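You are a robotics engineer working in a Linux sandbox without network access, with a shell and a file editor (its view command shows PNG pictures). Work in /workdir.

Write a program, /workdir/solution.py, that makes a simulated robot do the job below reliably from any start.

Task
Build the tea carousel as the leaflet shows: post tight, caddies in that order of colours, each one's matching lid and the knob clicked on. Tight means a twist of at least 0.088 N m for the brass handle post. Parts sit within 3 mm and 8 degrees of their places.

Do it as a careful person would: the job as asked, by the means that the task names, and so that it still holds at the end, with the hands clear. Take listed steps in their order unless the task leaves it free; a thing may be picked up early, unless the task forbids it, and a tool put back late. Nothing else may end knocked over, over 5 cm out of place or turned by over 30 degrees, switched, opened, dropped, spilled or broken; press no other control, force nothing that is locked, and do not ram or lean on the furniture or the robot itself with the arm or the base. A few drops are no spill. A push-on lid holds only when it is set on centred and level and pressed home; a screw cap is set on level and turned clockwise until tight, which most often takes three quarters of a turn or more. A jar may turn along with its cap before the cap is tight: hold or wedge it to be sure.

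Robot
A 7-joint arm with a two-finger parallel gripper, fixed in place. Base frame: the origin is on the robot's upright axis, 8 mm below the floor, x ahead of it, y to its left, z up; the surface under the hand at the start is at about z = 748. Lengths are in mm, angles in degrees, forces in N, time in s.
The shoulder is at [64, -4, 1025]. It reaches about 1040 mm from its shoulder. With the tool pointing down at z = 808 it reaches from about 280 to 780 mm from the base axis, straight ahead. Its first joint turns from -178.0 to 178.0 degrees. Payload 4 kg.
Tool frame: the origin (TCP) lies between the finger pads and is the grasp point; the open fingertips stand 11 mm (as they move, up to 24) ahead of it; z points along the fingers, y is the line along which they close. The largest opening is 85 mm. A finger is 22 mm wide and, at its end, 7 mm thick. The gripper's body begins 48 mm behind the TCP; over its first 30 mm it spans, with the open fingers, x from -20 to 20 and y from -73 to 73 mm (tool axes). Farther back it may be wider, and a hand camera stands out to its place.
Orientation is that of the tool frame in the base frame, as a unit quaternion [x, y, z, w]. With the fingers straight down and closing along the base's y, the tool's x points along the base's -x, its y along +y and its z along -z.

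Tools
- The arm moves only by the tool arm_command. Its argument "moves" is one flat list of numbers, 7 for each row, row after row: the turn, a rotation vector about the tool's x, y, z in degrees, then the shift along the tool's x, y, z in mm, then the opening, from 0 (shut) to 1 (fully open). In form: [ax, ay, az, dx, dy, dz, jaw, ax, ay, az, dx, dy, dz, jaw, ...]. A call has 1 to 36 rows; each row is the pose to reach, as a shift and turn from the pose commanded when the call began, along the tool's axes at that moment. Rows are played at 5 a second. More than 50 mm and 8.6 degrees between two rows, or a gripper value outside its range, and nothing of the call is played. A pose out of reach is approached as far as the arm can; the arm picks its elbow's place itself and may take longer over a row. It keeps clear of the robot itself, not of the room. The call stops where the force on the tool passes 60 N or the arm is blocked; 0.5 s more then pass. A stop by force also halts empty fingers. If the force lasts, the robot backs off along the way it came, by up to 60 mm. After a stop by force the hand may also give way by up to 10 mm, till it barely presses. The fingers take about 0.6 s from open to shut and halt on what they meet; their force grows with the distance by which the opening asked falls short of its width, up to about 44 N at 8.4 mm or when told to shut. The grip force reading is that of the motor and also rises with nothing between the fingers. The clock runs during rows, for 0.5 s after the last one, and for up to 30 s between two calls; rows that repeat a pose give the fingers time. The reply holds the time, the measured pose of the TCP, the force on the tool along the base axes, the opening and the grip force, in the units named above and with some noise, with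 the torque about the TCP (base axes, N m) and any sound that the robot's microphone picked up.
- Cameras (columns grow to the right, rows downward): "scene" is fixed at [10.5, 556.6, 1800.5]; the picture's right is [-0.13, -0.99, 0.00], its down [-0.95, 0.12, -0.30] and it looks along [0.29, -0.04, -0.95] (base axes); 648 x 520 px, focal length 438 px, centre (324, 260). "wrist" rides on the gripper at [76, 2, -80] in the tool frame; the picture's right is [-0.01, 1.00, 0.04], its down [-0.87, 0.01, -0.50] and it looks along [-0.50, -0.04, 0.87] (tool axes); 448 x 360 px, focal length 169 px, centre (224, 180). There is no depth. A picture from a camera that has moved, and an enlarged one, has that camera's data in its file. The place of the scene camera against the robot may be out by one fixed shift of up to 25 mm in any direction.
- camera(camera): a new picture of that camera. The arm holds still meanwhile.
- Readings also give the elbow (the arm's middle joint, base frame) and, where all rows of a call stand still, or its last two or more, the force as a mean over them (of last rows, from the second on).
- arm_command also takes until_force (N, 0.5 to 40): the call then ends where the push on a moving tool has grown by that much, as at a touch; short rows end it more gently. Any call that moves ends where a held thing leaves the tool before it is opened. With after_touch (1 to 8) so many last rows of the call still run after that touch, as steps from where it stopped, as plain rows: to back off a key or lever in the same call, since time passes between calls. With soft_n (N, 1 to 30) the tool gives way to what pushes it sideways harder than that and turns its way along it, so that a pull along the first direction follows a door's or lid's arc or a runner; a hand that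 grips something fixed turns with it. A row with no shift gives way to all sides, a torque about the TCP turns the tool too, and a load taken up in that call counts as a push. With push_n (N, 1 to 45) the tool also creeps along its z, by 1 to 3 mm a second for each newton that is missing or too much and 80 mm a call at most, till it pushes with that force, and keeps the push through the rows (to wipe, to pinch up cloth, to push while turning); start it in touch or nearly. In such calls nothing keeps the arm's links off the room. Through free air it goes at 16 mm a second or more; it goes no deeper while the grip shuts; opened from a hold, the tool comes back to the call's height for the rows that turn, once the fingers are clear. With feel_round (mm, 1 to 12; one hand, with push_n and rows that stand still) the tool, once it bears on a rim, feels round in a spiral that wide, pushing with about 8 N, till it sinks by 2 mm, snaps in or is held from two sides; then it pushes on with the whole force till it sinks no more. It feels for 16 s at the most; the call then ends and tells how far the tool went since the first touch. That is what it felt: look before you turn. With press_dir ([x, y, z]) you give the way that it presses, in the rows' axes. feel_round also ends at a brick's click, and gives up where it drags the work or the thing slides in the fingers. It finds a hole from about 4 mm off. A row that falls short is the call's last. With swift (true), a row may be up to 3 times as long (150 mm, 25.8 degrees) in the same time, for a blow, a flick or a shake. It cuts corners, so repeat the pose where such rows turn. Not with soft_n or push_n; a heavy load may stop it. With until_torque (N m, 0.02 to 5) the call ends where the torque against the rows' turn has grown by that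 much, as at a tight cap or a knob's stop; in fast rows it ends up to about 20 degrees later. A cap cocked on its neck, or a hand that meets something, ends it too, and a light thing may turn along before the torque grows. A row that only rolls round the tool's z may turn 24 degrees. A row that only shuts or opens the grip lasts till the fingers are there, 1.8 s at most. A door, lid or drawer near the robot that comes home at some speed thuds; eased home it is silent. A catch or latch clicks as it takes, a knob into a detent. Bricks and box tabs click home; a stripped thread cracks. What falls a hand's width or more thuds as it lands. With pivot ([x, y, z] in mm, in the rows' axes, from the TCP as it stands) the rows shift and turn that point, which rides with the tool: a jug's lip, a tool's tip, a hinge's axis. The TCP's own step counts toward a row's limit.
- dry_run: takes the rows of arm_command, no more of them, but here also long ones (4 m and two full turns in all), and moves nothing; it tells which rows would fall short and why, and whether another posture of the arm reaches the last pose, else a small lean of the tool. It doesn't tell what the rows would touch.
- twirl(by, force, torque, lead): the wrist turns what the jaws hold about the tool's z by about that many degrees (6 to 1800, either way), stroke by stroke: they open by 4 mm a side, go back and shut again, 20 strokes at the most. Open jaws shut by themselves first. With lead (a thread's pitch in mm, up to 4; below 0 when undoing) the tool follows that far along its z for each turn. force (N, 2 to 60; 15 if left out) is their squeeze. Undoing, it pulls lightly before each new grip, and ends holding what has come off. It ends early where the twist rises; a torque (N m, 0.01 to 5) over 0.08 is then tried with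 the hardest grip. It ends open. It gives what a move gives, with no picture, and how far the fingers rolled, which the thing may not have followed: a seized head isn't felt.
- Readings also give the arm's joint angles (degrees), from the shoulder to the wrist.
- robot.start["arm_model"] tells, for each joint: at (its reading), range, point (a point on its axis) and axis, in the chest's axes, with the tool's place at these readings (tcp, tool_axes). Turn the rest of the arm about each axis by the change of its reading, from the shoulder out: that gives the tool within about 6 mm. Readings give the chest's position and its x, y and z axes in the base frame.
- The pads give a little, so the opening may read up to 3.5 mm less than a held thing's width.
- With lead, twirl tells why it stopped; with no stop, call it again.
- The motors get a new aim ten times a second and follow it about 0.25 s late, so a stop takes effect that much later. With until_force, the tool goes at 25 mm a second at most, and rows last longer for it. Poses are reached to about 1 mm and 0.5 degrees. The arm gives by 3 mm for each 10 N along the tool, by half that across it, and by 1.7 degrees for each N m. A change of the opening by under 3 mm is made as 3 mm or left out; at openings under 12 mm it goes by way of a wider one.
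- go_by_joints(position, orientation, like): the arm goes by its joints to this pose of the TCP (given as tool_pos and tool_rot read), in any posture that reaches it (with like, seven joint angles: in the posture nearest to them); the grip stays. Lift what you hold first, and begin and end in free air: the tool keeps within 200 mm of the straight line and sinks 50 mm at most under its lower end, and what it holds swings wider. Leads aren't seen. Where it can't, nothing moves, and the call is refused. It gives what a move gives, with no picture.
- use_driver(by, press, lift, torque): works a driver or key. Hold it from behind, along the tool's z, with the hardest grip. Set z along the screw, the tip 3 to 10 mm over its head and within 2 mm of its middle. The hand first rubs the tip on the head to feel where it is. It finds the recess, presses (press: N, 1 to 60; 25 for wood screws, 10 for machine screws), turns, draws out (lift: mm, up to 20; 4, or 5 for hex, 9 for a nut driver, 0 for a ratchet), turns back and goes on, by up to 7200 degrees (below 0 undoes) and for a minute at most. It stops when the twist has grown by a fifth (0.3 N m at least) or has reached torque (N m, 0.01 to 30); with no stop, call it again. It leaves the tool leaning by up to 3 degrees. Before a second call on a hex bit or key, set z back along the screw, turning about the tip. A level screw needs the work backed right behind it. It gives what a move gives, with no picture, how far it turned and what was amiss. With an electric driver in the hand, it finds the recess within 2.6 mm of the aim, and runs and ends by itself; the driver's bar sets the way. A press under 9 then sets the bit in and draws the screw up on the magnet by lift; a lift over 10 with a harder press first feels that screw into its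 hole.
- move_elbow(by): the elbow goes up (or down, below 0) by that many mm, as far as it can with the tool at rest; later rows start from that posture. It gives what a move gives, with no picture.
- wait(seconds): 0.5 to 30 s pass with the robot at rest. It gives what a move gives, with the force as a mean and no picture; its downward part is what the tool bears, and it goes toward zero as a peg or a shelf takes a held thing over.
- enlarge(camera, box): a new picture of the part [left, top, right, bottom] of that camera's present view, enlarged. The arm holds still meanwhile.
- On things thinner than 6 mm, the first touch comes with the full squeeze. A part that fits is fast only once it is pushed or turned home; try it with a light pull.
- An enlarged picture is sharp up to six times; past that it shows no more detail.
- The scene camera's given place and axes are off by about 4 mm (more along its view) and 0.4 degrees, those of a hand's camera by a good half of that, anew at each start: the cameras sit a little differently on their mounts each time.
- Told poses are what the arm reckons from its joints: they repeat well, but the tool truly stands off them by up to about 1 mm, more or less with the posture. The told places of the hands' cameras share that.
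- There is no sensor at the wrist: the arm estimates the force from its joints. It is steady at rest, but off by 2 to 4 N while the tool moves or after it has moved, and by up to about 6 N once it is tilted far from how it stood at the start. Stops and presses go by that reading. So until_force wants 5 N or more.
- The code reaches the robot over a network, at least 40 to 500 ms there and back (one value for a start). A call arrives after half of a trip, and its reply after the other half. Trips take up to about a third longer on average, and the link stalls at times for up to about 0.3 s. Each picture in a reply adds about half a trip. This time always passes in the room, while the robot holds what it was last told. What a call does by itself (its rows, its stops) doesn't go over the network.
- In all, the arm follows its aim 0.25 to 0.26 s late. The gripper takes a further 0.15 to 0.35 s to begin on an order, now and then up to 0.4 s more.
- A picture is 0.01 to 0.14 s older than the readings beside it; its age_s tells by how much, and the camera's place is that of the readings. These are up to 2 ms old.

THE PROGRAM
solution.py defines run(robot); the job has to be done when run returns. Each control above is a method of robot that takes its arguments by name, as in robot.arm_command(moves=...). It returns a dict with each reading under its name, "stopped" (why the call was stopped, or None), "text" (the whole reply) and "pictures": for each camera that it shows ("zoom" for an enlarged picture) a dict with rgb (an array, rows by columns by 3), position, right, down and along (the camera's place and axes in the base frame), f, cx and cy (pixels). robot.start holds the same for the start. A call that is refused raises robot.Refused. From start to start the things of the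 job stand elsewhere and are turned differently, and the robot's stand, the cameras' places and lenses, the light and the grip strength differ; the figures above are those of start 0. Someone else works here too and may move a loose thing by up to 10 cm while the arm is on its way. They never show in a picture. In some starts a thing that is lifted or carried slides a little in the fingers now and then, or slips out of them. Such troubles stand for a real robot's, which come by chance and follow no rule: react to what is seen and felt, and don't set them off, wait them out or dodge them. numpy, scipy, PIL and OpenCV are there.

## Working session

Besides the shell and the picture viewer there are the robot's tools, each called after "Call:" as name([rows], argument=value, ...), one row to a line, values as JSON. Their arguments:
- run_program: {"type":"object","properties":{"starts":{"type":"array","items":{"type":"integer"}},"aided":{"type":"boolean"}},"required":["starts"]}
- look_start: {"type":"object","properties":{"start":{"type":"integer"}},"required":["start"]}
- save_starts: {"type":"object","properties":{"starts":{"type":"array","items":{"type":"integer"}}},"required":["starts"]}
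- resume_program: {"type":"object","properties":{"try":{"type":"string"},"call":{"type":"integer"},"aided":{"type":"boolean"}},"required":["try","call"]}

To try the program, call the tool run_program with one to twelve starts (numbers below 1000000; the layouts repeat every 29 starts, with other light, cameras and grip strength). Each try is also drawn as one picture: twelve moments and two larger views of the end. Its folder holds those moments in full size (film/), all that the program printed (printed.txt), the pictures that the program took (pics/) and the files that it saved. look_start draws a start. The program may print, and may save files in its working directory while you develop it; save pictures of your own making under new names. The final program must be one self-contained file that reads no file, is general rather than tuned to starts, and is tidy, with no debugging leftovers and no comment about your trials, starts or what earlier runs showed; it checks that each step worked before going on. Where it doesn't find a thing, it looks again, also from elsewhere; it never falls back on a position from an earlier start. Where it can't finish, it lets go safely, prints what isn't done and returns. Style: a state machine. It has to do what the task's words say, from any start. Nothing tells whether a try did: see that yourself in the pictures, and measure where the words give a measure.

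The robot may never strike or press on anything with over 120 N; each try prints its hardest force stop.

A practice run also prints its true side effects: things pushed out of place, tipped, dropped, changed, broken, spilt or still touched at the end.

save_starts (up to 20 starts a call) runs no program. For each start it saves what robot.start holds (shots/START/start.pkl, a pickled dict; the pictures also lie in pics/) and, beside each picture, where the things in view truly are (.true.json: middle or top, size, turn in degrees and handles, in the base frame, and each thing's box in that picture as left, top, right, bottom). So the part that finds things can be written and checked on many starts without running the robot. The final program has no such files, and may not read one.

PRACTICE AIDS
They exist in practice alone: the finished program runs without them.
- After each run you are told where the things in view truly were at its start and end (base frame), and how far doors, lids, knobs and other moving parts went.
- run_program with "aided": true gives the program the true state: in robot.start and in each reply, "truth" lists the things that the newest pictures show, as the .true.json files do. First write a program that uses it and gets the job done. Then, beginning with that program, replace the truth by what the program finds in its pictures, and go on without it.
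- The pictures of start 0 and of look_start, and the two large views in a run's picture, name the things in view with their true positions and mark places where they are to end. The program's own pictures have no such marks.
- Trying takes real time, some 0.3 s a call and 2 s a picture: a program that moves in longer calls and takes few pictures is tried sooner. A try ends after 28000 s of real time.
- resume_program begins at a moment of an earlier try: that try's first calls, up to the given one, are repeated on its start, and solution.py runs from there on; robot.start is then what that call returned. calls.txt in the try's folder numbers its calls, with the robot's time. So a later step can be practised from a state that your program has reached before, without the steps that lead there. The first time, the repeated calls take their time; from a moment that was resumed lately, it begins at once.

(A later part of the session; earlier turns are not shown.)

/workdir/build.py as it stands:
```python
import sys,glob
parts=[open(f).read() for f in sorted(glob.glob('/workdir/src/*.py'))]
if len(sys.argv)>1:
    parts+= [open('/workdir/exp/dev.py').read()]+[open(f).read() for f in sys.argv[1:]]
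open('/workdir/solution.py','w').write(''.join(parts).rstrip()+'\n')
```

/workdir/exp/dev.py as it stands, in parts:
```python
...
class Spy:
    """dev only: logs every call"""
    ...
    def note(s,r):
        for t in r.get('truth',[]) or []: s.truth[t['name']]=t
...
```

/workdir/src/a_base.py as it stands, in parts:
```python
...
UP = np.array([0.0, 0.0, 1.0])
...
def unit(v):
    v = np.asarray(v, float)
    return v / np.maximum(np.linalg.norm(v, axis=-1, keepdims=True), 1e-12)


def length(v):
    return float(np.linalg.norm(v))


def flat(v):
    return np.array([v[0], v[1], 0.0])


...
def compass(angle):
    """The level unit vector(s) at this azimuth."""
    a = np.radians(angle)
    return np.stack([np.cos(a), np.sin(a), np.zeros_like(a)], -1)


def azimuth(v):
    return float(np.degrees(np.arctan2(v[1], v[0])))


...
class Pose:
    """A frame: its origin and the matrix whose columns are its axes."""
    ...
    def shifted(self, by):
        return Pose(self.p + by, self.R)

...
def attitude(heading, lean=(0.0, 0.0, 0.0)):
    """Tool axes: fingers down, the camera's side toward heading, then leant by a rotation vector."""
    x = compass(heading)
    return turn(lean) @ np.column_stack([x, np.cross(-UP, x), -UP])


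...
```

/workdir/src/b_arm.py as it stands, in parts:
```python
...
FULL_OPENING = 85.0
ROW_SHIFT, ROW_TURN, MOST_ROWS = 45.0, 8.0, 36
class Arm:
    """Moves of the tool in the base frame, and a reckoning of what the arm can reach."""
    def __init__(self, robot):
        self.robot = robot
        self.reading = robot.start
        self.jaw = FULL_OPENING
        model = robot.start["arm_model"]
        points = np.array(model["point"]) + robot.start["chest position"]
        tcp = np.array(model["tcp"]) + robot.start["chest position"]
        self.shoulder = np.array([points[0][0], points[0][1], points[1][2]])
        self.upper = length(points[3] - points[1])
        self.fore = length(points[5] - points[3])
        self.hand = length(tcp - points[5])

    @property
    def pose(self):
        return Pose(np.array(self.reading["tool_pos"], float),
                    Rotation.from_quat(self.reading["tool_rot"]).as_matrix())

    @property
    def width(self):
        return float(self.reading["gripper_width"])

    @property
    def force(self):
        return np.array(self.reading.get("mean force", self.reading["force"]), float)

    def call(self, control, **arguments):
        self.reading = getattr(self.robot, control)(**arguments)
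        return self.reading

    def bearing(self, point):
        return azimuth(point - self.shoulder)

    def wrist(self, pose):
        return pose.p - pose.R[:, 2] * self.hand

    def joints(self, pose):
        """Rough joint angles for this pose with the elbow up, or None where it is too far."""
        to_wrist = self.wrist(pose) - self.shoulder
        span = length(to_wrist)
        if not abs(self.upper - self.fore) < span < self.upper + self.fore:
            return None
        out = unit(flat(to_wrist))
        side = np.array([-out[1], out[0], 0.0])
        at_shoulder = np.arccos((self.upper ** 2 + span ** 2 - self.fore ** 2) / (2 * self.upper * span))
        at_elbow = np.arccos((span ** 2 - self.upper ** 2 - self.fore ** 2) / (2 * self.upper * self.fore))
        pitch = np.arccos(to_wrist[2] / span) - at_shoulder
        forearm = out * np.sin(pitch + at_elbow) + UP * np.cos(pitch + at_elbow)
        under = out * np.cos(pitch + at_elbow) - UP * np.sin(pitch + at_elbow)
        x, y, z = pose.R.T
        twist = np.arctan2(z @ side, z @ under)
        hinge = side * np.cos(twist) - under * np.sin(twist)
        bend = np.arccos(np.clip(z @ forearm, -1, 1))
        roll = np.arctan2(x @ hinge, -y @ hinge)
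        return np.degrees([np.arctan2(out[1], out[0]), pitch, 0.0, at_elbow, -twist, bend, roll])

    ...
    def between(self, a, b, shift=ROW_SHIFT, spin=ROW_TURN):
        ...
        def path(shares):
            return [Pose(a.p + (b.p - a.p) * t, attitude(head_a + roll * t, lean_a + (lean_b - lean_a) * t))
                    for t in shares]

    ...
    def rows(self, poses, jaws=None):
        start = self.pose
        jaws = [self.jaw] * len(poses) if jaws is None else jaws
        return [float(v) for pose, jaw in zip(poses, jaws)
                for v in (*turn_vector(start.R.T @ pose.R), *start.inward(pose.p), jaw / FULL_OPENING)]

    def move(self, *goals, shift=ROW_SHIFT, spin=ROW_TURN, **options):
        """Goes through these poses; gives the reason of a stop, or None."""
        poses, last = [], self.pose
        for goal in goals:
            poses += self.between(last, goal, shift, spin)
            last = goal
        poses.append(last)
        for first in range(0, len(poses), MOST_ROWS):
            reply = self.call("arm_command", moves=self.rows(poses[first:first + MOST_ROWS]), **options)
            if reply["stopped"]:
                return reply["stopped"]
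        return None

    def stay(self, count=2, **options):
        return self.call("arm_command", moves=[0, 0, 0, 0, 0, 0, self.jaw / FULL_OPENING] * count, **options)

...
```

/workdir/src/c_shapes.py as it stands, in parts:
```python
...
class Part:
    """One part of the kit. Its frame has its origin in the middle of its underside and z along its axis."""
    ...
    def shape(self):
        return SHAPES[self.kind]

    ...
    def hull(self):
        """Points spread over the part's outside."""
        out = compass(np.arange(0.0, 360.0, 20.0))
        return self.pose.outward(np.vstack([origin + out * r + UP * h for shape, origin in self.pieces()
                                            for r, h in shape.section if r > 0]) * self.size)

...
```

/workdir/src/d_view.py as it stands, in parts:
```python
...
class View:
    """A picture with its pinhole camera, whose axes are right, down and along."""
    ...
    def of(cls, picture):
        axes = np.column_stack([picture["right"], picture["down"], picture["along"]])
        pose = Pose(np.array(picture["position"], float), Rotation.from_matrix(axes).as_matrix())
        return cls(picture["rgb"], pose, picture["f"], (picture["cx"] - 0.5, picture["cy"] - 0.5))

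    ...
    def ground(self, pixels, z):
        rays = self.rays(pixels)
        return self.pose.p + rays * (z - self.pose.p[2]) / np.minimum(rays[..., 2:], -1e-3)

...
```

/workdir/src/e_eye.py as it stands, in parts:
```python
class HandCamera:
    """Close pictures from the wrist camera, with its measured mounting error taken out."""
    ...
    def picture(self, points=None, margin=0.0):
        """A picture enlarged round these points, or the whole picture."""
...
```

View /workdir/start0/pics/000_scene.png

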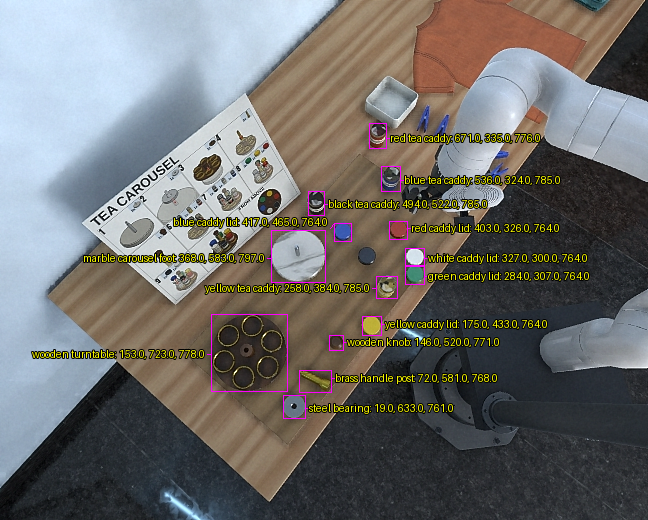

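```bash
cd /workdir && cat shots/0/pics/000_scene.true.json | python3 -c "
import json,sys
d=json.load(sys.stdin)
print(type(d))
for t in (d if isinstance(d,list) else d.get('things',d)): print(t)
"; cat exp/e7.py; cat exp/e4.py; cat tmp/mont.py; ls tmp
```

```text
<class 'dict'>
{'name': 'marble carousel foot', 'centre': [368.0, 583.0, 797.0], 'size': [132.0, 132.0, 81.0], 'yaw': -176.0, 'tilt': 0, 'foot_top_z': [757.0, 838.0], 'box': [271, 230, 325, 282]}
{'name': 'steel bearing', 'centre': [19.0, 633.0, 761.0], 'size': [49.0, 49.0, 8.0], 'yaw': 129.0, 'tilt': 0, 'foot_top_z': [757.0, 764.0], 'box': [283, 395, 305, 418]}
{'name': 'wooden turntable', 'centre': [153.0, 723.0, 778.0], 'size': [173.0, 173.0, 41.0], 'yaw': 165.0, 'tilt': 0, 'foot_top_z': [757.0, 798.0], 'box': [211, 314, 287, 391]}
{'name': 'red tea caddy', 'centre': [671.0, 335.0, 776.0], 'size': [41.0, 41.0, 57.0], 'yaw': -25.0, 'tilt': 0, 'foot_top_z': [748.0, 805.0], 'box': [369, 123, 386, 148]}
{'name': 'yellow tea caddy', 'centre': [258.0, 384.0, 785.0], 'size': [41.0, 41.0, 57.0], 'yaw': 28.0, 'tilt': 0, 'foot_top_z': [757.0, 813.0], 'box': [376, 276, 397, 298]}
{'name': 'green tea caddy', 'centre': [482.0, 267.0, 785.0], 'size': [41.0, 41.0, 57.0], 'yaw': 81.0, 'tilt': 0, 'foot_top_z': [757.0, 813.0]}
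{'name': 'blue tea caddy', 'centre': [536.0, 324.0, 785.0], 'size': [41.0, 41.0, 57.0], 'yaw': -169.0, 'tilt': 0, 'foot_top_z': [757.0, 813.0], 'box': [381, 166, 400, 191]}
{'name': 'white tea caddy', 'centre': [445.0, 149.0, 776.0], 'size': [41.0, 41.0, 57.0], 'yaw': -165.0, 'tilt': 0, 'foot_top_z': [748.0, 805.0]}
{'name': 'black tea caddy', 'centre': [494.0, 522.0, 785.0], 'size': [41.0, 41.0, 57.0], 'yaw': 54.0, 'tilt': 0, 'foot_top_z': [757.0, 813.0], 'box': [308, 191, 324, 215]}
{'name': 'brass handle post', 'centre': [72.0, 581.0, 768.0], 'size': [26.0, 26.0, 75.0], 'yaw': 57.0, 'tilt': 95, 'foot_top_z': [751.0, 784.0], 'box': [299, 370, 331, 392]}
{'name': 'wooden knob', 'centre': [146.0, 520.0, 771.0], 'size': [32.0, 32.0, 29.0], 'yaw': 82.0, 'tilt': 0, 'foot_top_z': [757.0, 786.0], 'box': [329, 335, 343, 350]}
{'name': 'red caddy lid', 'centre': [403.0, 326.0, 764.0], 'size': [43.0, 43.0, 15.0], 'yaw': -16.0, 'tilt': 0, 'foot_top_z': [757.0, 771.0], 'box': [389, 221, 407, 239]}
{'name': 'yellow caddy lid', 'centre': [175.0, 433.0, 764.0], 'size': [43.0, 43.0, 15.0], 'yaw': 35.0, 'tilt': 0, 'foot_top_z': [757.0, 771.0], 'box': [362, 316, 381, 335]}
{'name': 'green caddy lid', 'centre': [284.0, 307.0, 764.0], 'size': [43.0, 43.0, 15.0], 'yaw': 60.0, 'tilt': 0, 'foot_top_z': [757.0, 771.0], 'box': [405, 265, 424, 284]}
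{'name': 'blue caddy lid', 'centre': [417.0, 465.0, 764.0], 'size': [43.0, 43.0, 15.0], 'yaw': 115.0, 'tilt': 0, 'foot_top_z': [757.0, 771.0], 'box': [334, 223, 351, 241]}
{'name': 'white caddy lid', 'centre': [327.0, 300.0, 764.0], 'size': [43.0, 43.0, 15.0], 'yaw': 21.0, 'tilt': 0, 'foot_top_z': [757.0, 771.0], 'box': [405, 248, 424, 266]}
def run(robot):
    x=X(robot); a=x.arm; s=x.s; T=x.robot.truth
    a.move(a.pose.raised(55))
    tt=x.part('turntable',(369,584),782.5); tt=tt.at(tt.pose.turned(UP*120,tt.pose.p)); b=a.bearing(tt.pose.p)
    post=x.part('post',(369,584),825.5)
    p=x.part('knob',(146,520)); x.pick(p,attitude(a.bearing(p.pose.p)-60),20,34,10,z=940)
    R=attitude(b-60); x.go(x.tool(post.on_axis(80)+UP*15,R),950); h=x.inhand(); post=x.see(post,others=[h],lean=.3)
    a.move(x.tool(post.on_axis(80)+UP*3,R)); a.move(x.tool(post.on_axis(80)-UP*12,R),until_force=6,shift=2); x.inhand()
    a.stay(8,push_n=25); x.inhand(); x.tr('knob')
    a.move(a.pose.raised(a.force[2]*.3)); a.stay(); a.move(a.pose.raised(3),until_force=5); a.stay(); x.inhand(); a.set_jaw(45); a.move(a.pose.raised(30)); x.tr('knob')
    knob=x.part('knob',(369,584),890)
    p=x.part('caddy',(482,267)); x.pick(p,attitude(a.bearing(p.pose.p)),42,44,8,z=960)
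    ring=lambda az: min((tt.pose.outward((o+UP*8)*s) for o in compass(np.arange(6)*60.)*62),key=lambda q:abs(wrap(azimuth(q-tt.pose.p)-az)))
    c=ring(b-130); az=azimuth(c-tt.pose.p); R=attitude(az)
    x.go(x.tool(c+UP*40,R),900); h=x.inhand(); tt=x.see(tt,others=[h,post,knob],spin=2,lean=.5); c=ring(az)
    a.move(x.tool(c+UP*17,R)); a.move(x.tool(c-UP*2,R),until_force=6,shift=4); x.inhand(); a.move(a.pose.raised(1.5))
    for k in range(4):
        a.move(a.pose.turned(UP*10,tt.pose.p),spin=4); x.say([(n[:6],T[n]['yaw']) for n in T if any(k in n for k in('post','turnt'))])
    cad=x.inhand(); a.set_jaw(48); a.move(a.pose.raised(50)); x.tr('green tea','turnt','post'); az+=40
    p=x.part('lid',(284,307)); x.pick(p,attitude(-9),7,46,5,z=900)
    R=attitude(az); x.go(x.tool(cad.on_axis(60)+UP*25,R),900); h=x.inhand(); cad=x.see(cad,others=[h,tt,post])
    a.move(x.tool(cad.on_axis(60)+UP*3,R)); a.move(x.tool(cad.on_axis(60)-UP*13,R),until_force=6,shift=2); x.inhand()
    a.stay(8,push_n=15); x.inhand(); a.stay(8,push_n=30); x.inhand(); x.tr('green')
    a.move(a.pose.raised(a.force[2]*.3)); a.stay(); a.move(a.pose.raised(4),until_force=5); a.stay(); h=x.inhand(); x.see(cad,others=[h,tt,post]); x.tr('green'); a.move(a.pose.raised(-5),until_force=5)
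    a.set_jaw(50); a.move(a.pose.raised(40)); x.tr('green'); x.see(h)
def run(robot):
    x=X(robot); a=x.arm; s=x.s
    foot=x.part('foot',(368,585),757.5); b=a.bearing(foot.pose.p)
    p=x.part('post',(150,660.5)); x.pick(p,attitude(a.bearing(p.pose.p)-60),52,20,17,z=920)
    R=attitude(b-60); x.go(x.tool(foot.on_axis(86)+UP*12,R),900); h=x.inhand()
    tt=x.part('turntable',(368.5,585),782.5); tt=x.see(tt.at(tt.pose.turned(UP*145,tt.pose.p)),others=[h],spin=3)
    x.eye.picture(foot.on_axis(86),30)
    top=tt.pose.p+UP*60*s
    a.move(x.tool(top+UP*3,R)); a.move(x.tool(top-UP*14,R),until_force=6,shift=2); x.inhand(); x.eye.picture(foot.on_axis(86),30)
    for k in range(3):
        r=a.call('twirl',by=1500,force=30,torque=0.11,lead=1.25); x.tr('post','foot','turnt'); x.eye.picture(foot.on_axis(86),30)
        if r['stopped']: break
import sys
from PIL import Image
out=sys.argv[1]; cols=int(sys.argv[2]); sc=float(sys.argv[3]); fs=sys.argv[4:]
ims=[Image.open(f).convert('RGB') for f in fs]
ims=[i.resize((int(i.width*sc),int(i.height*sc)),Image.LANCZOS) if sc!=1 else i for i in ims]
w=max(i.width for i in ims);h=max(i.height for i in ims)
m=Image.new('RGB',(w*cols,h*((len(ims)+cols-1)//cols)))
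for k,i in enumerate(ims): m.paste(i,((k%cols)*w,(k//cols)*h))
m.save(out)
a.png
b.png
fits.pkl
lg
lib.py
m0.png
m12.png
m6.png
mont.py
pv.py
t1.py
t2.py
t3.py
t4.py
t5.py
```

```bash
cd /workdir && python3 tmp/mont.py tmp/a.png 3 0.9 $(for i in 1 2 3 4 5 6; do echo shots/$i/pics/000_scene.png; done); python3 tmp/mont.py tmp/b.png 3 0.9 $(for i in 7 8 9 10 11 12 13 15; do echo shots/$i/pics/000_scene.png; done)
```

```text
(no output)
```

View /workdir/tmp/a.png

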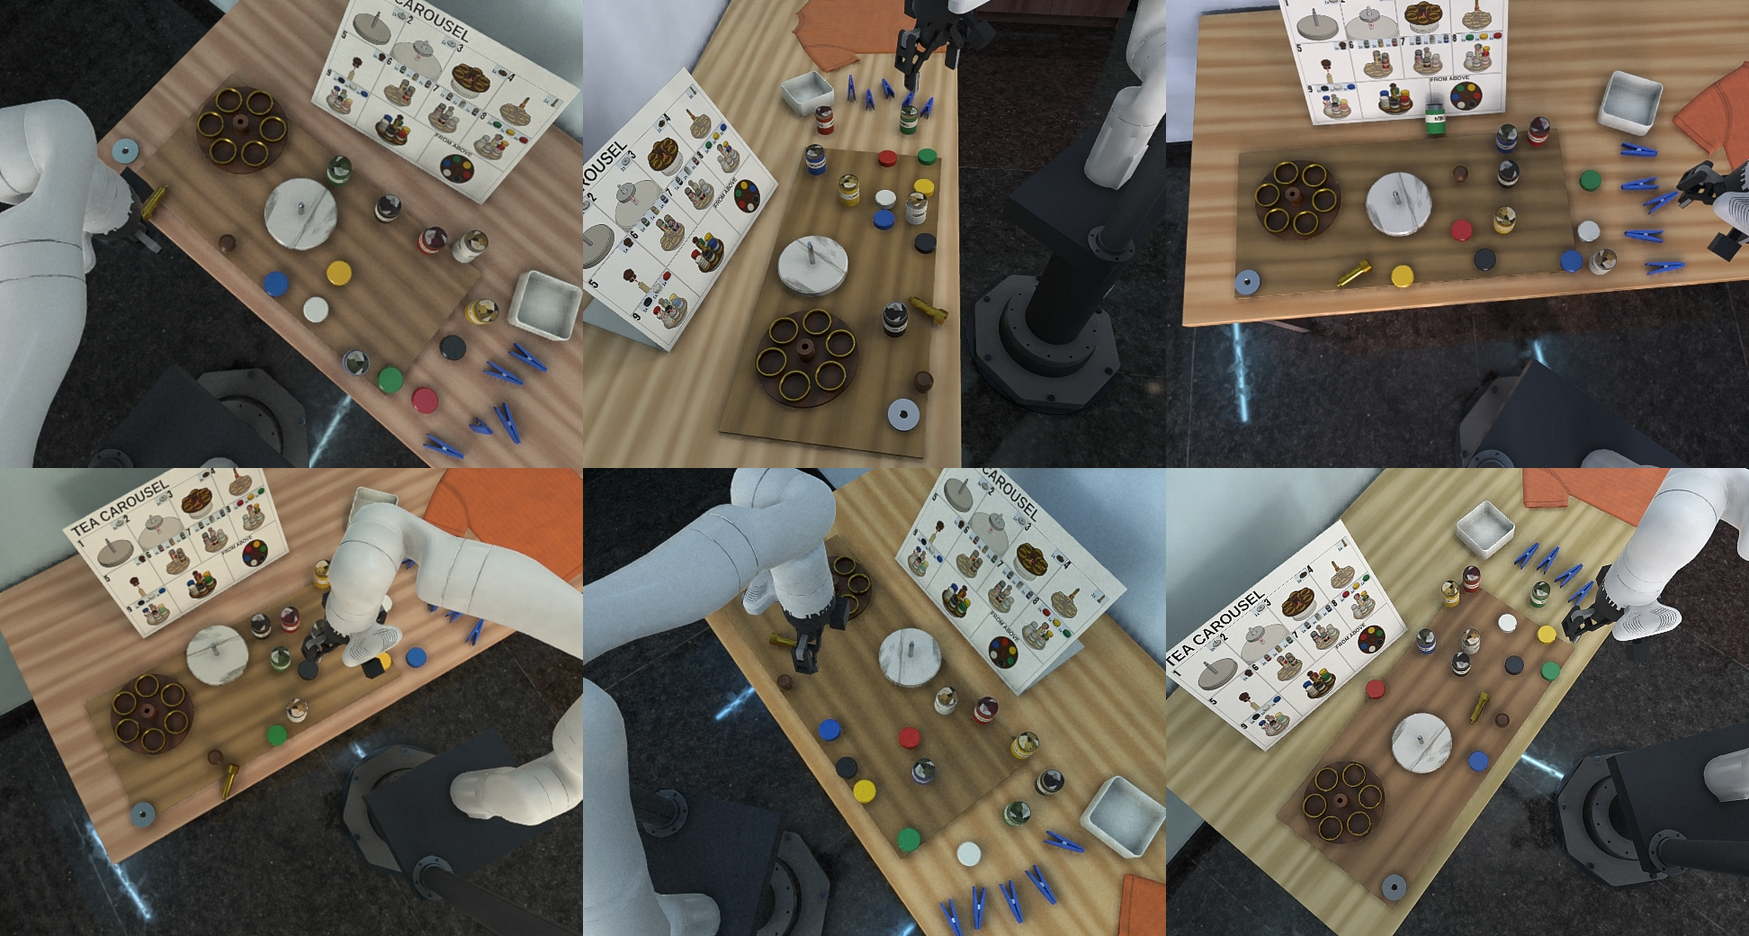

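View /workdir/tmp/b.png

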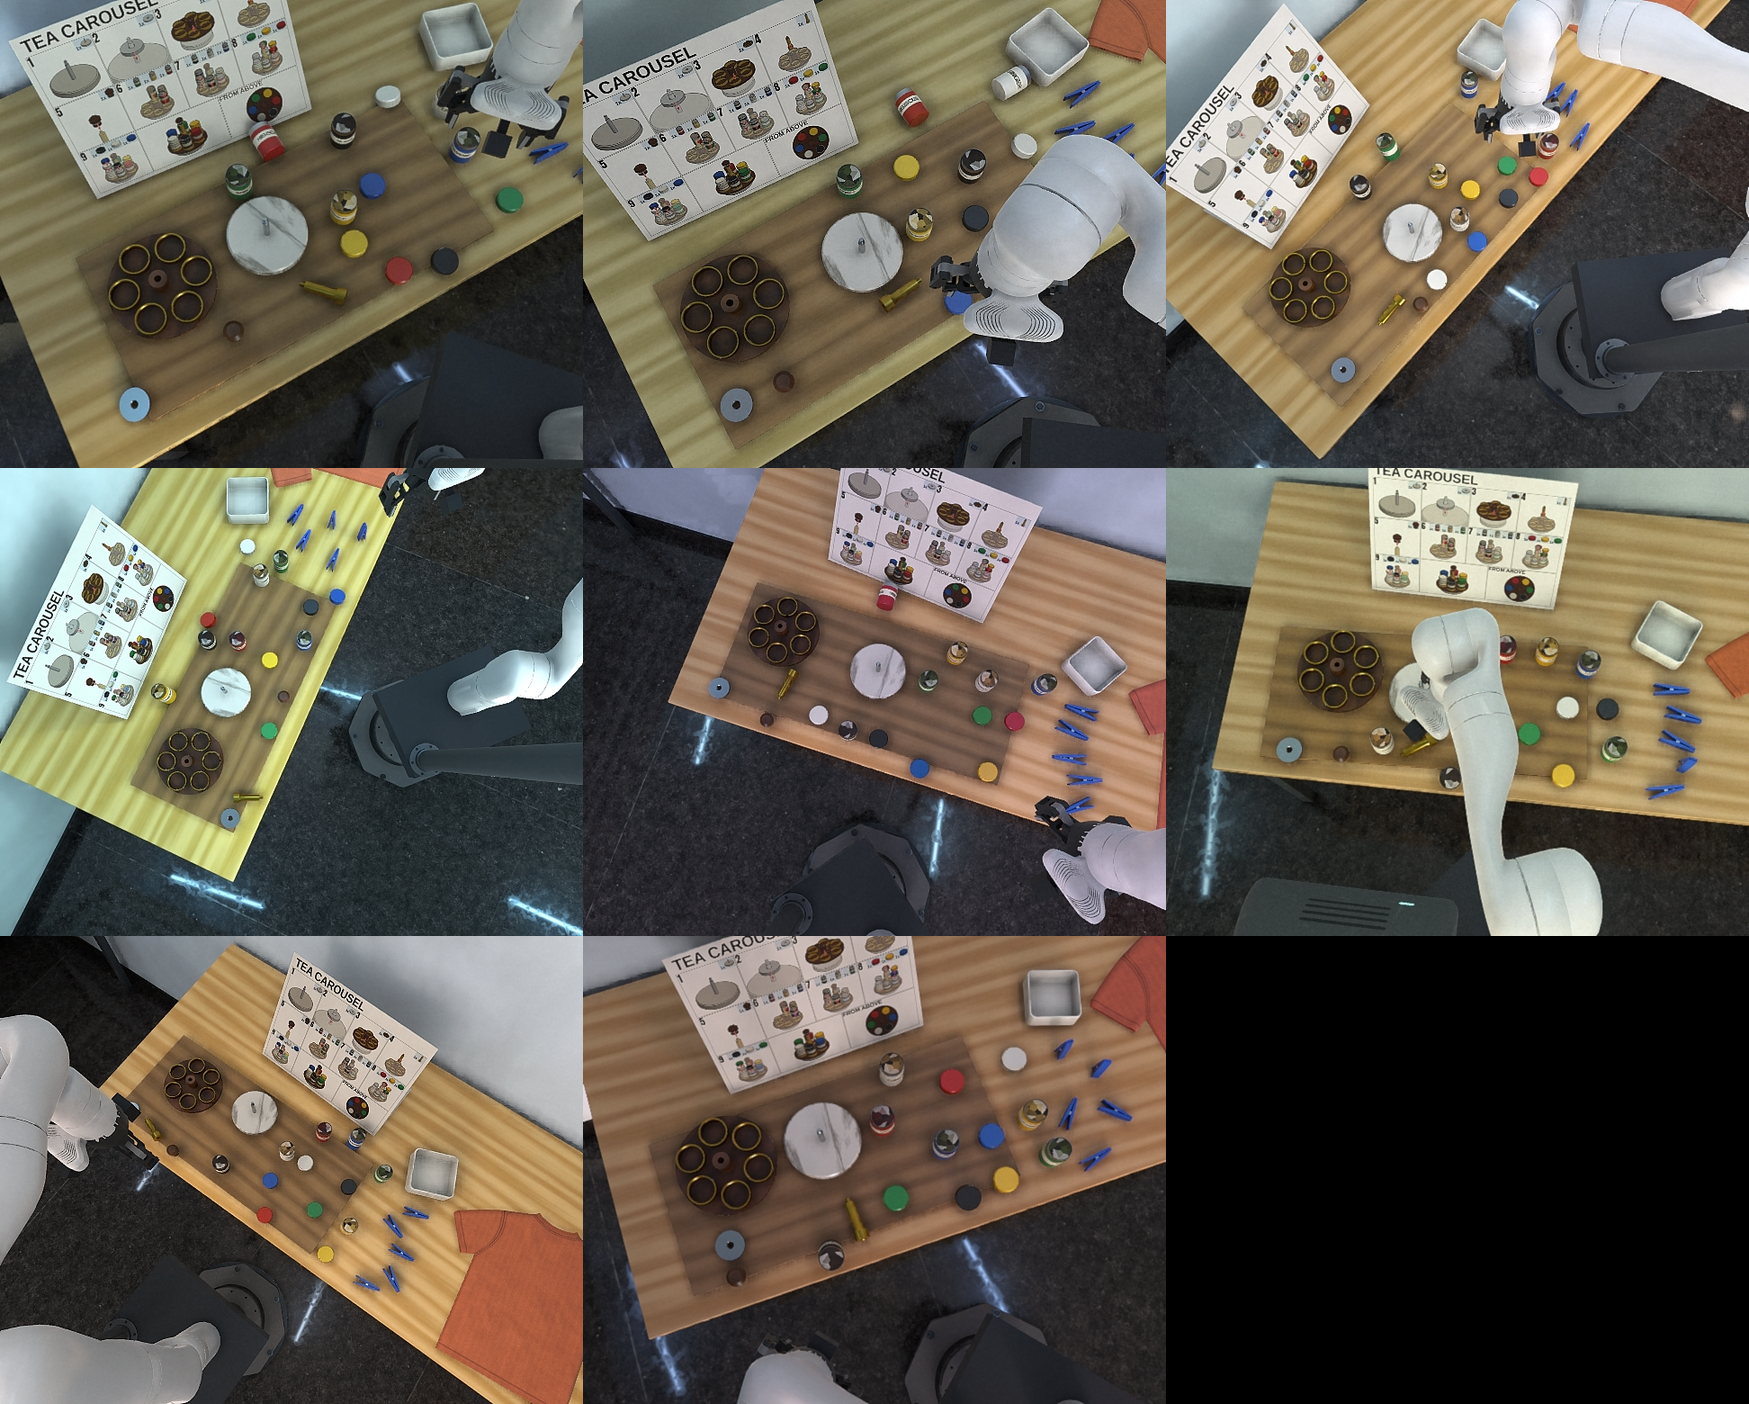

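```bash
cd /workdir
ls runs/010_start0/pics | head -8; cat runs/010_start0/pics/$(ls runs/010_start0/pics | grep json | sed -n 5p); echo; tmp/lg 010 | cut -c1-150 | head -24; cat exp/e5.py; python3 -c "
import pickle
d=pickle.load(open('shots/0/start.pkl','rb'))
p=d['pictures']['wrist']; print({k:v for k,v in p.items() if k!='rgb'})"
```

```text
175_wrist.json
175_wrist.png
179_zoom.json
179_zoom.png
187_zoom.json
187_zoom.png
190_zoom.json
190_zoom.png
{"position": [444.9, 581.0, 1028.5], "right": [0.0277, -0.9981, -0.055], "down": [-0.8671, -0.0514, 0.4955], "along": [-0.4973, 0.0339, -0.8669], "f": 1013.5, "cx": 200.3, "cy": 275.4, "age_s": 0.031}
2 m4} t 266.9 p [368.4,583.3,939.7] F [-0.1,-0.5,-1.2] M [0.28,0.0,0.04] w 29.6 0.1 q [54,56,-24,39,18,86,-106] 
3 m15} t 271.1 p [146.0,520.6,833.1] F [-0.8,-1.6,0.5] M [0.32,-0.12,0.16] w 43.6 0.0 q [61,47,-34,85,30,57,-83] 
4 m2} t 272.2 p [146.3,519.7,834.8] F [0.0,-1.1,-0.3] M [0.22,0.03,0.02] w 43.6 0.0 q [60,47,-36,86,31,56,-84] 
# see knob [145.32 519.96 756.59] tilt 0.63 az 0.0 q 0.71 moved [-0.7 0.1 0.1]
6 m3} t 274.1 p [144.5,520.5,813.3] F [0.3,-0.8,0.6] M [0.4,-0.06,0.03] w 43.6 0.1 q [62,49,-34,86,32,55,-84] 
7 m3,until_force: 10} t 276.0 p [145.4,519.6,788.7] F [-0.7,0.7,1.9] M [0.16,-0.09,0.32] w 43.6 0.1 q [62,51,-33,88,33,51,-85] 
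8 m2} t 277.2 p [145.2,520.7,789.0] F [-0.8,0.6,1.1] M [0.18,-0.12,0.37] w 43.6 0.2 q [62,51,-33,88,33,51,-85] 
9 m3} t 279.1 p [145.1,520.6,788.9] F [-0.47,0.64,0.86] M [0.15,-0.15,0.29] w 32.0 43.4 q [62,51,-33,88,33,51,-86] 
10 m5} t 280.8 p [145.3,521.3,819.2] F [-0.9,0.5,0.0] M [0.02,-0.16,-0.1] w 32.0 43.5 q [61,48,-34,86,31,55,-84] 
11 m2} t 282.0 p [145.3,521.2,818.8] F [-0.69,0.42,0.08] M [0.02,-0.12,-0.09] w 32.0 44.3 q [61,48,-34,86,31,54,-84] 
# see knob [143.69 521.27 786.23] tilt 0.61 az 0.0 q 0.77 moved [-1.8 0.7 -0.3]
# rel [-1.57 -0.51 32.57] [ 0.002 -0.014 -1. ]
13 m14} t 286.0 p [371.1,582.6,948.8] F [-1.0,-1.8,1.3] M [0.36,-0.1,0.07] w 32.0 43.5 q [54,58,-31,36,25,90,-69] 
14 m2} t 287.1 p [370.0,582.8,948.8] F [-0.9,-2.2,0.1] M [0.45,-0.14,0.06] w 32.0 44.2 q [53,57,-31,38,25,89,-69] 
# see knob [368.59 583.92 916.31] tilt 0.44 az -18.0 q 0.7 moved [0.1 0. 0.1]
# rel [-1.44 -0.53 32.5 ] [-0.001 -0.013 -1. ]
# see post [368.1 583.65 825.64] tilt 0.13 az -0.0 q 0.39 moved [-0.9 -0.4 0.1]
17 m2} t 289.1 p [369.9,583.4,936.1] F [0.0,-0.6,0.1] M [0.03,-0.06,0.15] w 32.0 43.7 q [53,58,-31,38,25,88,-70] 
18 m10,until_force: 6} t 292.1 p [369.4,582.7,925.1] F [0.4,-1.0,2.2] M [0.44,0.25,0.08] w 32.0 43.8 q [53,58,-31,41,25,85,-70] ["stopped in row 10: t
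# see knob [367.87 583.72 892.64] tilt 0.19 az -18.1 q 0.71 moved [ 0. -0. 0.]
# rel [-1.43 -0.49 32.47] [-0.001 -0.015 -1. ]
20 m8,push_n: 25} t 294.8 p [369.5,583.5,923.3] F [-1.71,-6.36,19.53] M [0.07,0.34,0.1] w 32.0 43.7 q [53,57,-30,42,25,84,-70] [heard: snap]
# see knob [368.08 584.45 891.03] tilt 0.24 az -18.2 q 0.68 moved [-0. -0.1 0.2]
# rel [-1.46 -0.23 32.28] [ 0. -0.027 -1. ]
def run(robot):
    x=X(robot); a=x.arm; s=x.s; T=x.robot.truth
    x.tr('post')
    def roll(by,step,**k):
        n=int(np.ceil(abs(by)/step)); return a.call('arm_command',moves=[v for i in list(range(1,n+1)) for v in (0,0,by*i/n,0,0,0,a.jaw/85)],**k)
    def rep(tag): x.say(tag,'Mz',a.reading['moment'][2],'Fz',a.force[2],'head',round(heading_and_lean(a.pose.R)[0],1),[(n[:6],T[n]['yaw']) for n in T if any(k in n for k in('post','foot','turnt'))])
    roll(-30,15); rep('back')
    for i in range(3): roll(10,5); rep('free')
    for k in range(2):
        roll(-280,23); rep('back'); a.set_jaw(0); rep('shut')
        for i in range(9 if k==0 else 20):
            roll(30 if k==0 else 10,10 if k==0 else 5); rep('turn')
            if abs(wrap(T['marble carousel foot']['yaw']+176))>25: break
        a.set_jaw(30)
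        if abs(wrap(T['marble carousel foot']['yaw']+176))>25: break
    for i in range(3): roll(10,5); rep('free')
    x.tr('post','foot')
{'position': array([ 265.7,  311.7, 1129.8]), 'right': array([ 0.0146,  0.9991, -0.0391]), 'down': array([0.8702, 0.0066, 0.4926]), 'along': array([ 0.4924, -0.0412, -0.8694]), 'f': 169.0, 'cx': 224.0, 'cy': 180.0, 'age_s': 0.037}
```

```bash
cd /workdir && cat > tmp/t6.py <<'E'
exec(open('/workdir/tmp/lib.py').read())
for i in [0,1,2,3,4,5,6,7,8,9,10,11,12,13,15]:
    d=pickle.load(open(f'shots/{i}/start.pkl','rb')); v=View.of(d['pictures']['scene'])
    T={t['name']:t for t in json.load(open(f'shots/{i}/pics/000_scene.true.json'))['things']}
    sh=np.array([60,0,1025.]); c=v.ground(v.centre,745); f=np.array(T['marble carousel foot']['centre'])
    P=np.array([t['centre'] for t in T.values()]); az=[azimuth(p-sh) for p in P]
    print(i,'tool',d['tool_pos'],'cam',v.pose.p.round(),'camaz',round(azimuth(v.pose.p-sh)),'ctr az/r',round(azimuth(c-sh)),round(length(flat(c-sh))),'foot az/r',round(azimuth(f-sh)),round(length(flat(f-sh))),'z',T['marble carousel foot']['foot_top_z'][0],'az',round(min(az)),round(max(az)),'far',round(np.linalg.norm((P-f)[:,:2],axis=1).max()))
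print(d.keys()); print(d['text'])
E
python3 tmp/t6.py
```

```text
0 tool [340.3, 308.3, 1049.6] cam [  10.  557. 1800.] camaz 95 ctr az/r 62 584 foot az/r 62 659 z 757.0 az 21 94 far 441
1 tool [327.2, 323.1, 1095.1] cam [ 355.   38. 1823.] camaz 7 ctr az/r 21 513 foot az/r 22 539 z 757.0 az -30 57 far 433
2 tool [273.2, 375.9, 1064.0] cam [-191.  905. 1538.] camaz 105 ctr az/r 67 525 foot az/r 69 680 z 741.0 az 28 96 far 456
3 tool [437.5, 142.6, 1063.1] cam [  63.  299. 1759.] camaz 89 ctr az/r 63 515 foot az/r 72 646 z 740.0 az 32 97 far 426
4 tool [433.9, 167.8, 1026.1] cam [ 252.  382. 1799.] camaz 63 ctr az/r 37 473 foot az/r 34 662 z 749.0 az -9 66 far 472
5 tool [206.0, 464.3, 999.5] cam [ 388.  113. 1730.] camaz 19 ctr az/r 61 536 foot az/r 64 646 z 750.0 az 24 97 far 407
6 tool [350.0, 275.2, 1030.1] cam [  73.  583. 1770.] camaz 89 ctr az/r 61 592 foot az/r 70 659 z 744.0 az 28 94 far 444
7 tool [359.5, 285.6, 1033.3] cam [-117.  389. 1747.] camaz 114 ctr az/r 72 537 foot az/r 75 573 z 749.0 az 26 105 far 427
8 tool [294.6, 353.2, 1061.2] cam [ 116.  476. 1779.] camaz 83 ctr az/r 55 626 foot az/r 57 630 z 749.0 az 14 85 far 436
9 tool [365.0, 361.5, 992.4] cam [ -34.  501. 1811.] camaz 101 ctr az/r 65 517 foot az/r 71 612 z 746.0 az 33 96 far 396
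10 tool [449.6, 97.1, 1107.8] cam [  99.  497. 1804.] camaz 86 ctr az/r 68 474 foot az/r 67 646 z 757.0 az 28 94 far 424
11 tool [437.0, 68.5, 1060.4] cam [ 243.  280. 1762.] camaz 57 ctr az/r 57 526 foot az/r 56 617 z 740.0 az 23 90 far 390
12 tool [256.9, 381.1, 1056.4] cam [  78.  156. 2083.] camaz 84 ctr az/r 58 537 foot az/r 66 578 z 742.0 az 21 96 far 423
13 tool [333.0, 297.7, 1090.0] cam [ 353.  -53. 1750.] camaz -10 ctr az/r 12 508 foot az/r 26 620 z 744.0 az -19 59 far 442
15 tool [-36.0, 457.8, 1020.2] cam [  95.  446. 1845.] camaz 86 ctr az/r 69 593 foot az/r 71 704 z 750.0 az 31 97 far 452
dict_keys(['stopped', 'text', 't', 'tool_pos', 'tool_rot', 'force', 'moment', 'gripper_width', 'gripper_force', 'joint angles', 'elbow', 'chest position', 'chest axes', 'pictures', 'arm_model'])
t: 0.0
tool_pos: [-36.0, 457.8, 1020.2]
tool_rot: [0.001, 1.0, 0.0, -0.001]
force: [0.0, 0.0, 0.0]
moment: [0.0, 0.0, 0.0]
gripper_width: 85.1
gripper_force: 0.2
joint angles: [94.0, 23.6, -11.5, 81.9, 4.7, 74.9, 74.1]
elbow: [54.0, 166.9, 1411.1]
chest position: [0.0, -0.0, 1024.9]
chest axes: [[1.0, 0.0, 0.0], [0.0, 1.0, 0.0], [0.0, 0.0, 1.0]]
```

```bash
cd /workdir && python3 - <<'E'
import re
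s=open('src/b_arm.py').read()
s=s.replace('''        self.robot = robot
        self.reading = robot.start
        self.jaw = FULL_OPENING
''','''        self.robot = robot
        self.note(robot.start)
        self.jaw = min(self.width, FULL_OPENING)
''')
s=s.replace('''    @property
    def pose(self):
        return Pose(np.array(self.reading["tool_pos"], float),
                    Rotation.from_quat(self.reading["tool_rot"]).as_matrix())

    @property
    def width(self):
        return float(self.reading["gripper_width"])

    @property
    def force(self):
        return np.array(self.reading.get("mean force", self.reading["force"]), float)

    def call(self, control, **arguments):
        self.reading = getattr(self.robot, control)(**arguments)
        return self.reading
''','''    def note(self, reading):
        self.reading = reading
        self.pose = Pose(np.array(reading["tool_pos"], float), Rotation.from_quat(reading["tool_rot"]).as_matrix())
        self.width = float(reading["gripper_width"])
        self.force = np.array(reading.get("mean force", reading["force"]), float)

    def call(self, control, **arguments):
        self.note(getattr(self.robot, control)(**arguments))
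        return self.reading["stopped"]
''')
s=s.replace('''    def joints(self, pose):''','''    def within_reach(self, pose):
        """The pose, drawn in toward the shoulder as far as the arm's length demands."""
        to_wrist = self.wrist(pose) - self.shoulder
        most = np.sqrt(max((self.upper + self.fore - 3.0) ** 2 - to_wrist[2] ** 2, 1.0))
        return pose.shifted(-unit(flat(to_wrist)) * max(0.0, length(flat(to_wrist)) - most))

    def joints(self, pose):''')
s=s.replace('''            return [Pose(a.p + (b.p - a.p) * t, attitude(head_a + roll * t, lean_a + (lean_b - lean_a) * t))
                    for t in shares]''','''            return [self.within_reach(Pose(a.p + (b.p - a.p) * t,
                                           attitude(head_a + roll * t, lean_a + (lean_b - lean_a) * t)))
                    for t in shares]''')
s=s.replace('''        poses.append(last)
        for first in range(0, len(poses), MOST_ROWS):
            reply = self.call("arm_command", moves=self.rows(poses[first:first + MOST_ROWS]), **options)
            if reply["stopped"]:
                return reply["stopped"]
        return None
''','''        poses += [last] * 2
        for first in range(0, len(poses), MOST_ROWS):
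            stopped = self.call("arm_command", moves=self.rows(poses[first:first + MOST_ROWS]), **options)
            if stopped:
                return stopped
        return None
''')
open('src/b_arm.py','w').write(s)
E
cat > exp/s1.py <<'E'
def tiles(robot,cam):
    p=robot.camera(camera=cam)['pictures'][cam]; h,w=p['rgb'].shape[:2]
    for j in range(3):
        for i in range(3): robot.enlarge(camera=cam,box=[i*w/3,j*h/3,(i+1)*w/3,(j+1)*h/3])
def run(robot):
    robot=Spy(robot); a=Arm(robot); eye=HandCamera(a); t0=time.time()
    v=View.of(robot.start['pictures']['scene']); c=v.ground(v.centre,748); b=a.bearing(c)
    side=max((-90,90),key=lambda s:length(flat(a.shoulder+compass(b+s)*260-v.pose.p)))
    def at(az,r,z,rel): return Pose(flat(a.shoulder)+compass(az)*r+UP*z,attitude(az+rel))
    b0=a.bearing(a.pose.p)
    a.move(*[at(z,280,1100,90) for z in np.linspace(b0,b+side,4)[1:]])
    tiles(robot,'scene')
    T=robot.truth; f=T['marble carousel foot']; s=f['size'][0]/140
    foot=Part('foot',Pose(np.array([*f['centre'][:2],f['foot_top_z'][0]]),np.eye(3)),s); fb=a.bearing(foot.pose.p); z=foot.pose.p[2]
    a.move(at(b+side/2,300,1100,110))
    for d in ((25,-8,-38) if side>0 else (-38,-8,25)):
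        a.move(at(fb+d,430,z+230,150)); 
        if abs(a.reading['joint angles'][2])>20: a.call('move_elbow',by=150)
        a.stay(); tiles(robot,'wrist')
    out=compass(fb); lat=compass(fb+90)
    for back,l,h,rel,lean in ((200,0,380,150,0),(60,60,330,-20,25),(20,0,125,-90,0),(20,0,125,90,0),(170,-80,125,-150,0),(120,0,130,0,35),(50,0,200,150,0)):
        a.move(Pose(foot.pose.p-out*back+lat*l+UP*h,attitude(fb+rel,np.cross(out,UP)*lean))); eye.picture(foot.hull(),12)
    tiles(robot,'wrist')
    print('real',time.time()-t0,'end',time.time())
E
python3 build.py exp/s1.py
```

```text
(no output)
```

Call:
run_program(starts=[1,7], aided=true)

```text
start 1: the program ran to its end; ended at 63 s after 74 calls; force stops 0; side effects: none; picture: runs/011_start1/film.png
truly, at the start (base frame, mm): marble carousel foot middle [558.0, 206.0, 803.0], turned -87.0 degrees; steel bearing middle [432.0, 581.0, 753.0], turned 100.0 degrees; wooden turntable middle [623.0, 419.0, 780.0], turned -55.0 degrees; red tea caddy middle [675.0, -31.0, 789.0], turned -8.0 degrees; yellow tea caddy middle [625.0, -189.0, 780.0], turned -97.0 degrees; green tea caddy middle [672.0, 200.0, 789.0], turned 96.0 degrees; blue tea caddy middle [394.0, -58.0, 789.0], turned -80.0 degrees; white tea caddy middle [714.0, -97.0, 785.0], turned 84.0 degrees; black tea caddy middle [671.0, 76.0, 789.0], turned -119.0 degrees; brass handle post middle [388.0, 456.0, 767.0], turned 82.0 degrees; wooden knob middle [416.0, 280.0, 774.0], turned 87.0 degrees; red caddy lid middle [424.0, -206.0, 757.0], turned -88.0 degrees; yellow caddy lid middle [512.0, 71.0, 765.0], turned -170.0 degrees; green caddy lid middle [412.0, -131.0, 765.0], turned 72.0 degrees; blue caddy lid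 middle [416.0, 155.0, 765.0], turned -61.0 degrees; white caddy lid middle [426.0, 62.0, 765.0], turned 148.0 degrees
truly, at the end (base frame, mm): marble carousel foot middle [558.0, 206.0, 803.0], turned -87.0 degrees; steel bearing middle [432.0, 581.0, 753.0], turned 100.0 degrees; wooden turntable middle [623.0, 419.0, 780.0], turned -55.0 degrees; red tea caddy middle [675.0, -31.0, 789.0], turned -8.0 degrees; yellow tea caddy middle [625.0, -189.0, 780.0], turned -97.0 degrees; green tea caddy middle [672.0, 200.0, 789.0], turned 96.0 degrees; blue tea caddy middle [394.0, -58.0, 789.0], turned -80.0 degrees; white tea caddy middle [714.0, -97.0, 785.0], turned 84.0 degrees; black tea caddy middle [671.0, 76.0, 789.0], turned -119.0 degrees; brass handle post middle [388.0, 456.0, 767.0], turned 82.0 degrees; wooden knob middle [416.0, 280.0, 774.0], turned 87.0 degrees; red caddy lid middle [424.0, -206.0, 757.0], turned -88.0 degrees; yellow caddy lid middle [512.0, 71.0, 765.0], turned -170.0 degrees; green caddy lid middle [412.0, -131.0, 765.0], turned 72.0 degrees; blue caddy lid middle [416.0, 155.0, 765.0], turned -61.0 degrees; white caddy lid middle [426.0, 62.0, 765.0], turned 148.0 degrees
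real 54.697481632232666 end 1799052306.792259

start 7: the program ran to its end; ended at 90 s after 75 calls; force stops 0; side effects: none; picture: runs/011_start7/film.png
truly, at the start (base frame, mm): marble carousel foot middle [213.0, 552.0, 792.0], turned -27.0 degrees; steel bearing middle [-117.0, 649.0, 751.0], turned 111.0 degrees; wooden turntable middle [74.0, 686.0, 771.0], turned 9.0 degrees; red tea caddy middle [378.0, 615.0, 762.0], turned -41.0 degrees; yellow tea caddy middle [297.0, 444.0, 779.0], turned 142.0 degrees; green tea caddy middle [281.0, 628.0, 779.0], turned -131.0 degrees; blue tea caddy middle [484.0, 281.0, 770.0], turned -24.0 degrees; white tea caddy middle [562.0, 334.0, 770.0], turned -127.0 degrees; black tea caddy middle [434.0, 491.0, 779.0], turned 57.0 degrees; brass handle post middle [152.0, 432.0, 761.0], turned 91.0 degrees; wooden knob middle [39.0, 543.0, 765.0], turned 31.0 degrees; red caddy lid middle [228.0, 324.0, 757.0], turned -180.0 degrees; yellow caddy lid middle [248.0, 409.0, 757.0], turned 103.0 degrees; green caddy lid middle [419.0, 178.0, 748.0], turned -142.0 degrees; blue caddy lid middle [361.0, 411.0, 757.0], turned -55.0 degrees; white caddy lid middle [544.0, 438.0, 756.0], turned 50.0 degrees
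truly, at the end (base frame, mm): marble carousel foot middle [213.0, 552.0, 792.0], turned -27.0 degrees; steel bearing middle [-117.0, 649.0, 751.0], turned 111.0 degrees; wooden turntable middle [74.0, 686.0, 771.0], turned 9.0 degrees; red tea caddy middle [378.0, 615.0, 762.0], turned -41.0 degrees; yellow tea caddy middle [297.0, 444.0, 779.0], turned 142.0 degrees; green tea caddy middle [281.0, 628.0, 779.0], turned -131.0 degrees; blue tea caddy middle [484.0, 281.0, 770.0], turned -24.0 degrees; white tea caddy middle [562.0, 334.0, 770.0], turned -127.0 degrees; black tea caddy middle [434.0, 491.0, 779.0], turned 57.0 degrees; brass handle post middle [152.0, 432.0, 761.0], turned 91.0 degrees; wooden knob middle [39.0, 543.0, 765.0], turned 31.0 degrees; red caddy lid middle [228.0, 324.0, 757.0], turned -180.0 degrees; yellow caddy lid middle [248.0, 409.0, 757.0], turned 103.0 degrees; green caddy lid middle [419.0, 178.0, 748.0], turned -142.0 degrees; blue caddy lid middle [361.0, 411.0, 757.0], turned -55.0 degrees; white caddy lid middle [544.0, 438.0, 756.0], turned 50.0 degrees
real 71.67065048217773 end 1799052325.2659948
```

```bash
cd /workdir; tmp/lg 011_start7 | cut -c1-220; ls runs/011_start7/pics/*.png | wc -l; ls runs/011_start7; python3 tmp/mont.py tmp/a.png 4 0.8 $(ls runs/011_start7/pics/*_{scene,wrist}.png | grep -v 000_) 
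```

```text
2 m20} t 5.1 p [325.8,-85.7,1100.1] F [0.22,0.85,0.55] M [-0.13,0.01,0.12] w 85.1 0.2 q [10,-6,25,101,2,84,87] 
13 m12} t 12.7 p [327.7,137.1,1100.1] F [0.34,0.44,-0.91] M [0.08,-0.08,0.11] w 85.1 0.1 q [31,-2,4,98,0,83,110] 
14 m10} t 15.5 p [406.2,255.7,979.3] F [0.65,0.35,-0.18] M [0.13,-0.01,0.06] w 85.1 0.1 q [35,20,-2,94,0,65,150] 
15 m2} t 16.7 p [406.2,255.6,979.5] F [0.61,0.29,-0.08] M [0.13,0.0,0.07] w 85.1 0.1 q [35,20,-2,94,0,65,150] 
26 m9} t 23.6 p [231.4,395.5,978.3] F [0.91,-1.24,-0.7] M [0.32,0.02,0.02] w 85.1 0.0 q [57,21,-14,94,5,65,145] 
27 m2} t 24.7 p [231.6,395.3,978.5] F [1.12,-1.59,-0.49] M [0.32,0.02,0.02] w 85.1 0.0 q [56,21,-14,94,5,65,145] 
38 m9} t 31.8 p [-10.9,423.9,978.5] F [0.49,1.14,-1.38] M [-0.15,-0.06,-0.07] w 85.1 0.0 q [80,23,-27,94,11,66,139] 
39 move_ {by: 150} t 32.9 p [-10.8,423.9,978.6] F [0.6,1.0,-1.4] M [-0.17,-0.08,-0.06] w 85.1 0.1 q [80,23,-27,94,11,66,139] [out of reach,approached as far as the arm can: row 1]
40 m2} t 34.0 p [-10.8,423.9,978.6] F [0.64,0.98,-1.36] M [-0.16,-0.07,-0.06] w 85.1 0.0 q [80,23,-27,94,11,66,139] 
51 m9} t 41.0 p [160.0,359.4,1128.1] F [1.15,2.1,-0.05] M [-0.29,-0.06,0.07] w 85.1 0.0 q [58,9,-20,82,3,89,147] 
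53 m26} t 47.4 p [139.2,510.4,1079.2] F [1.34,2.35,0.16] M [-0.23,-0.07,0.38] w 85.1 0.1 q [81,11,-2,93,6,51,-32] 
55 m14} t 51.5 p [207.0,533.4,874.1] F [0.48,1.72,-0.53] M [-0.14,0.03,0.13] w 85.1 0.2 q [82,42,13,78,-10,61,-83] 
57 m26} t 57.9 p [208.2,533.4,874.4] F [0.86,1.5,1.69] M [-0.18,0.14,0.09] w 85.1 0.0 q [57,46,-34,77,26,64,71] 
59 m34} t 65.9 p [244.4,366.2,874.5] F [-1.85,0.96,-0.33] M [-0.11,-0.28,0.08] w 85.1 0.1 q [85,28,30,109,-18,48,-120] 
61 m25} t 72.2 p [181.5,436.8,878.9] F [0.25,1.19,0.31] M [0.04,-0.4,0.25] w 85.1 0.0 q [81,20,8,136,16,-11,-16] 
63 m36} t 82.1 p [191.8,473.1,916.3] F [0.6,1.6,-2.1] M [-0.17,-0.18,0.3] w 85.1 0.0 q [84,23,12,107,171,-35,103] 
64 m33} t 85.1 p [192.5,483.4,927.6] F [-0.3,1.3,-0.9] M [-0.09,-0.12,0.17] w 85.1 0.0 q [80,25,8,98,175,-46,175] [out of reach,approached as far as the arm can: row 11 (row 11: joint 5,7 at its end (1 is at the shoulder
60
calls.txt
film
film.png
log.txt
meta.json
pics
printed.txt
solution.py
```

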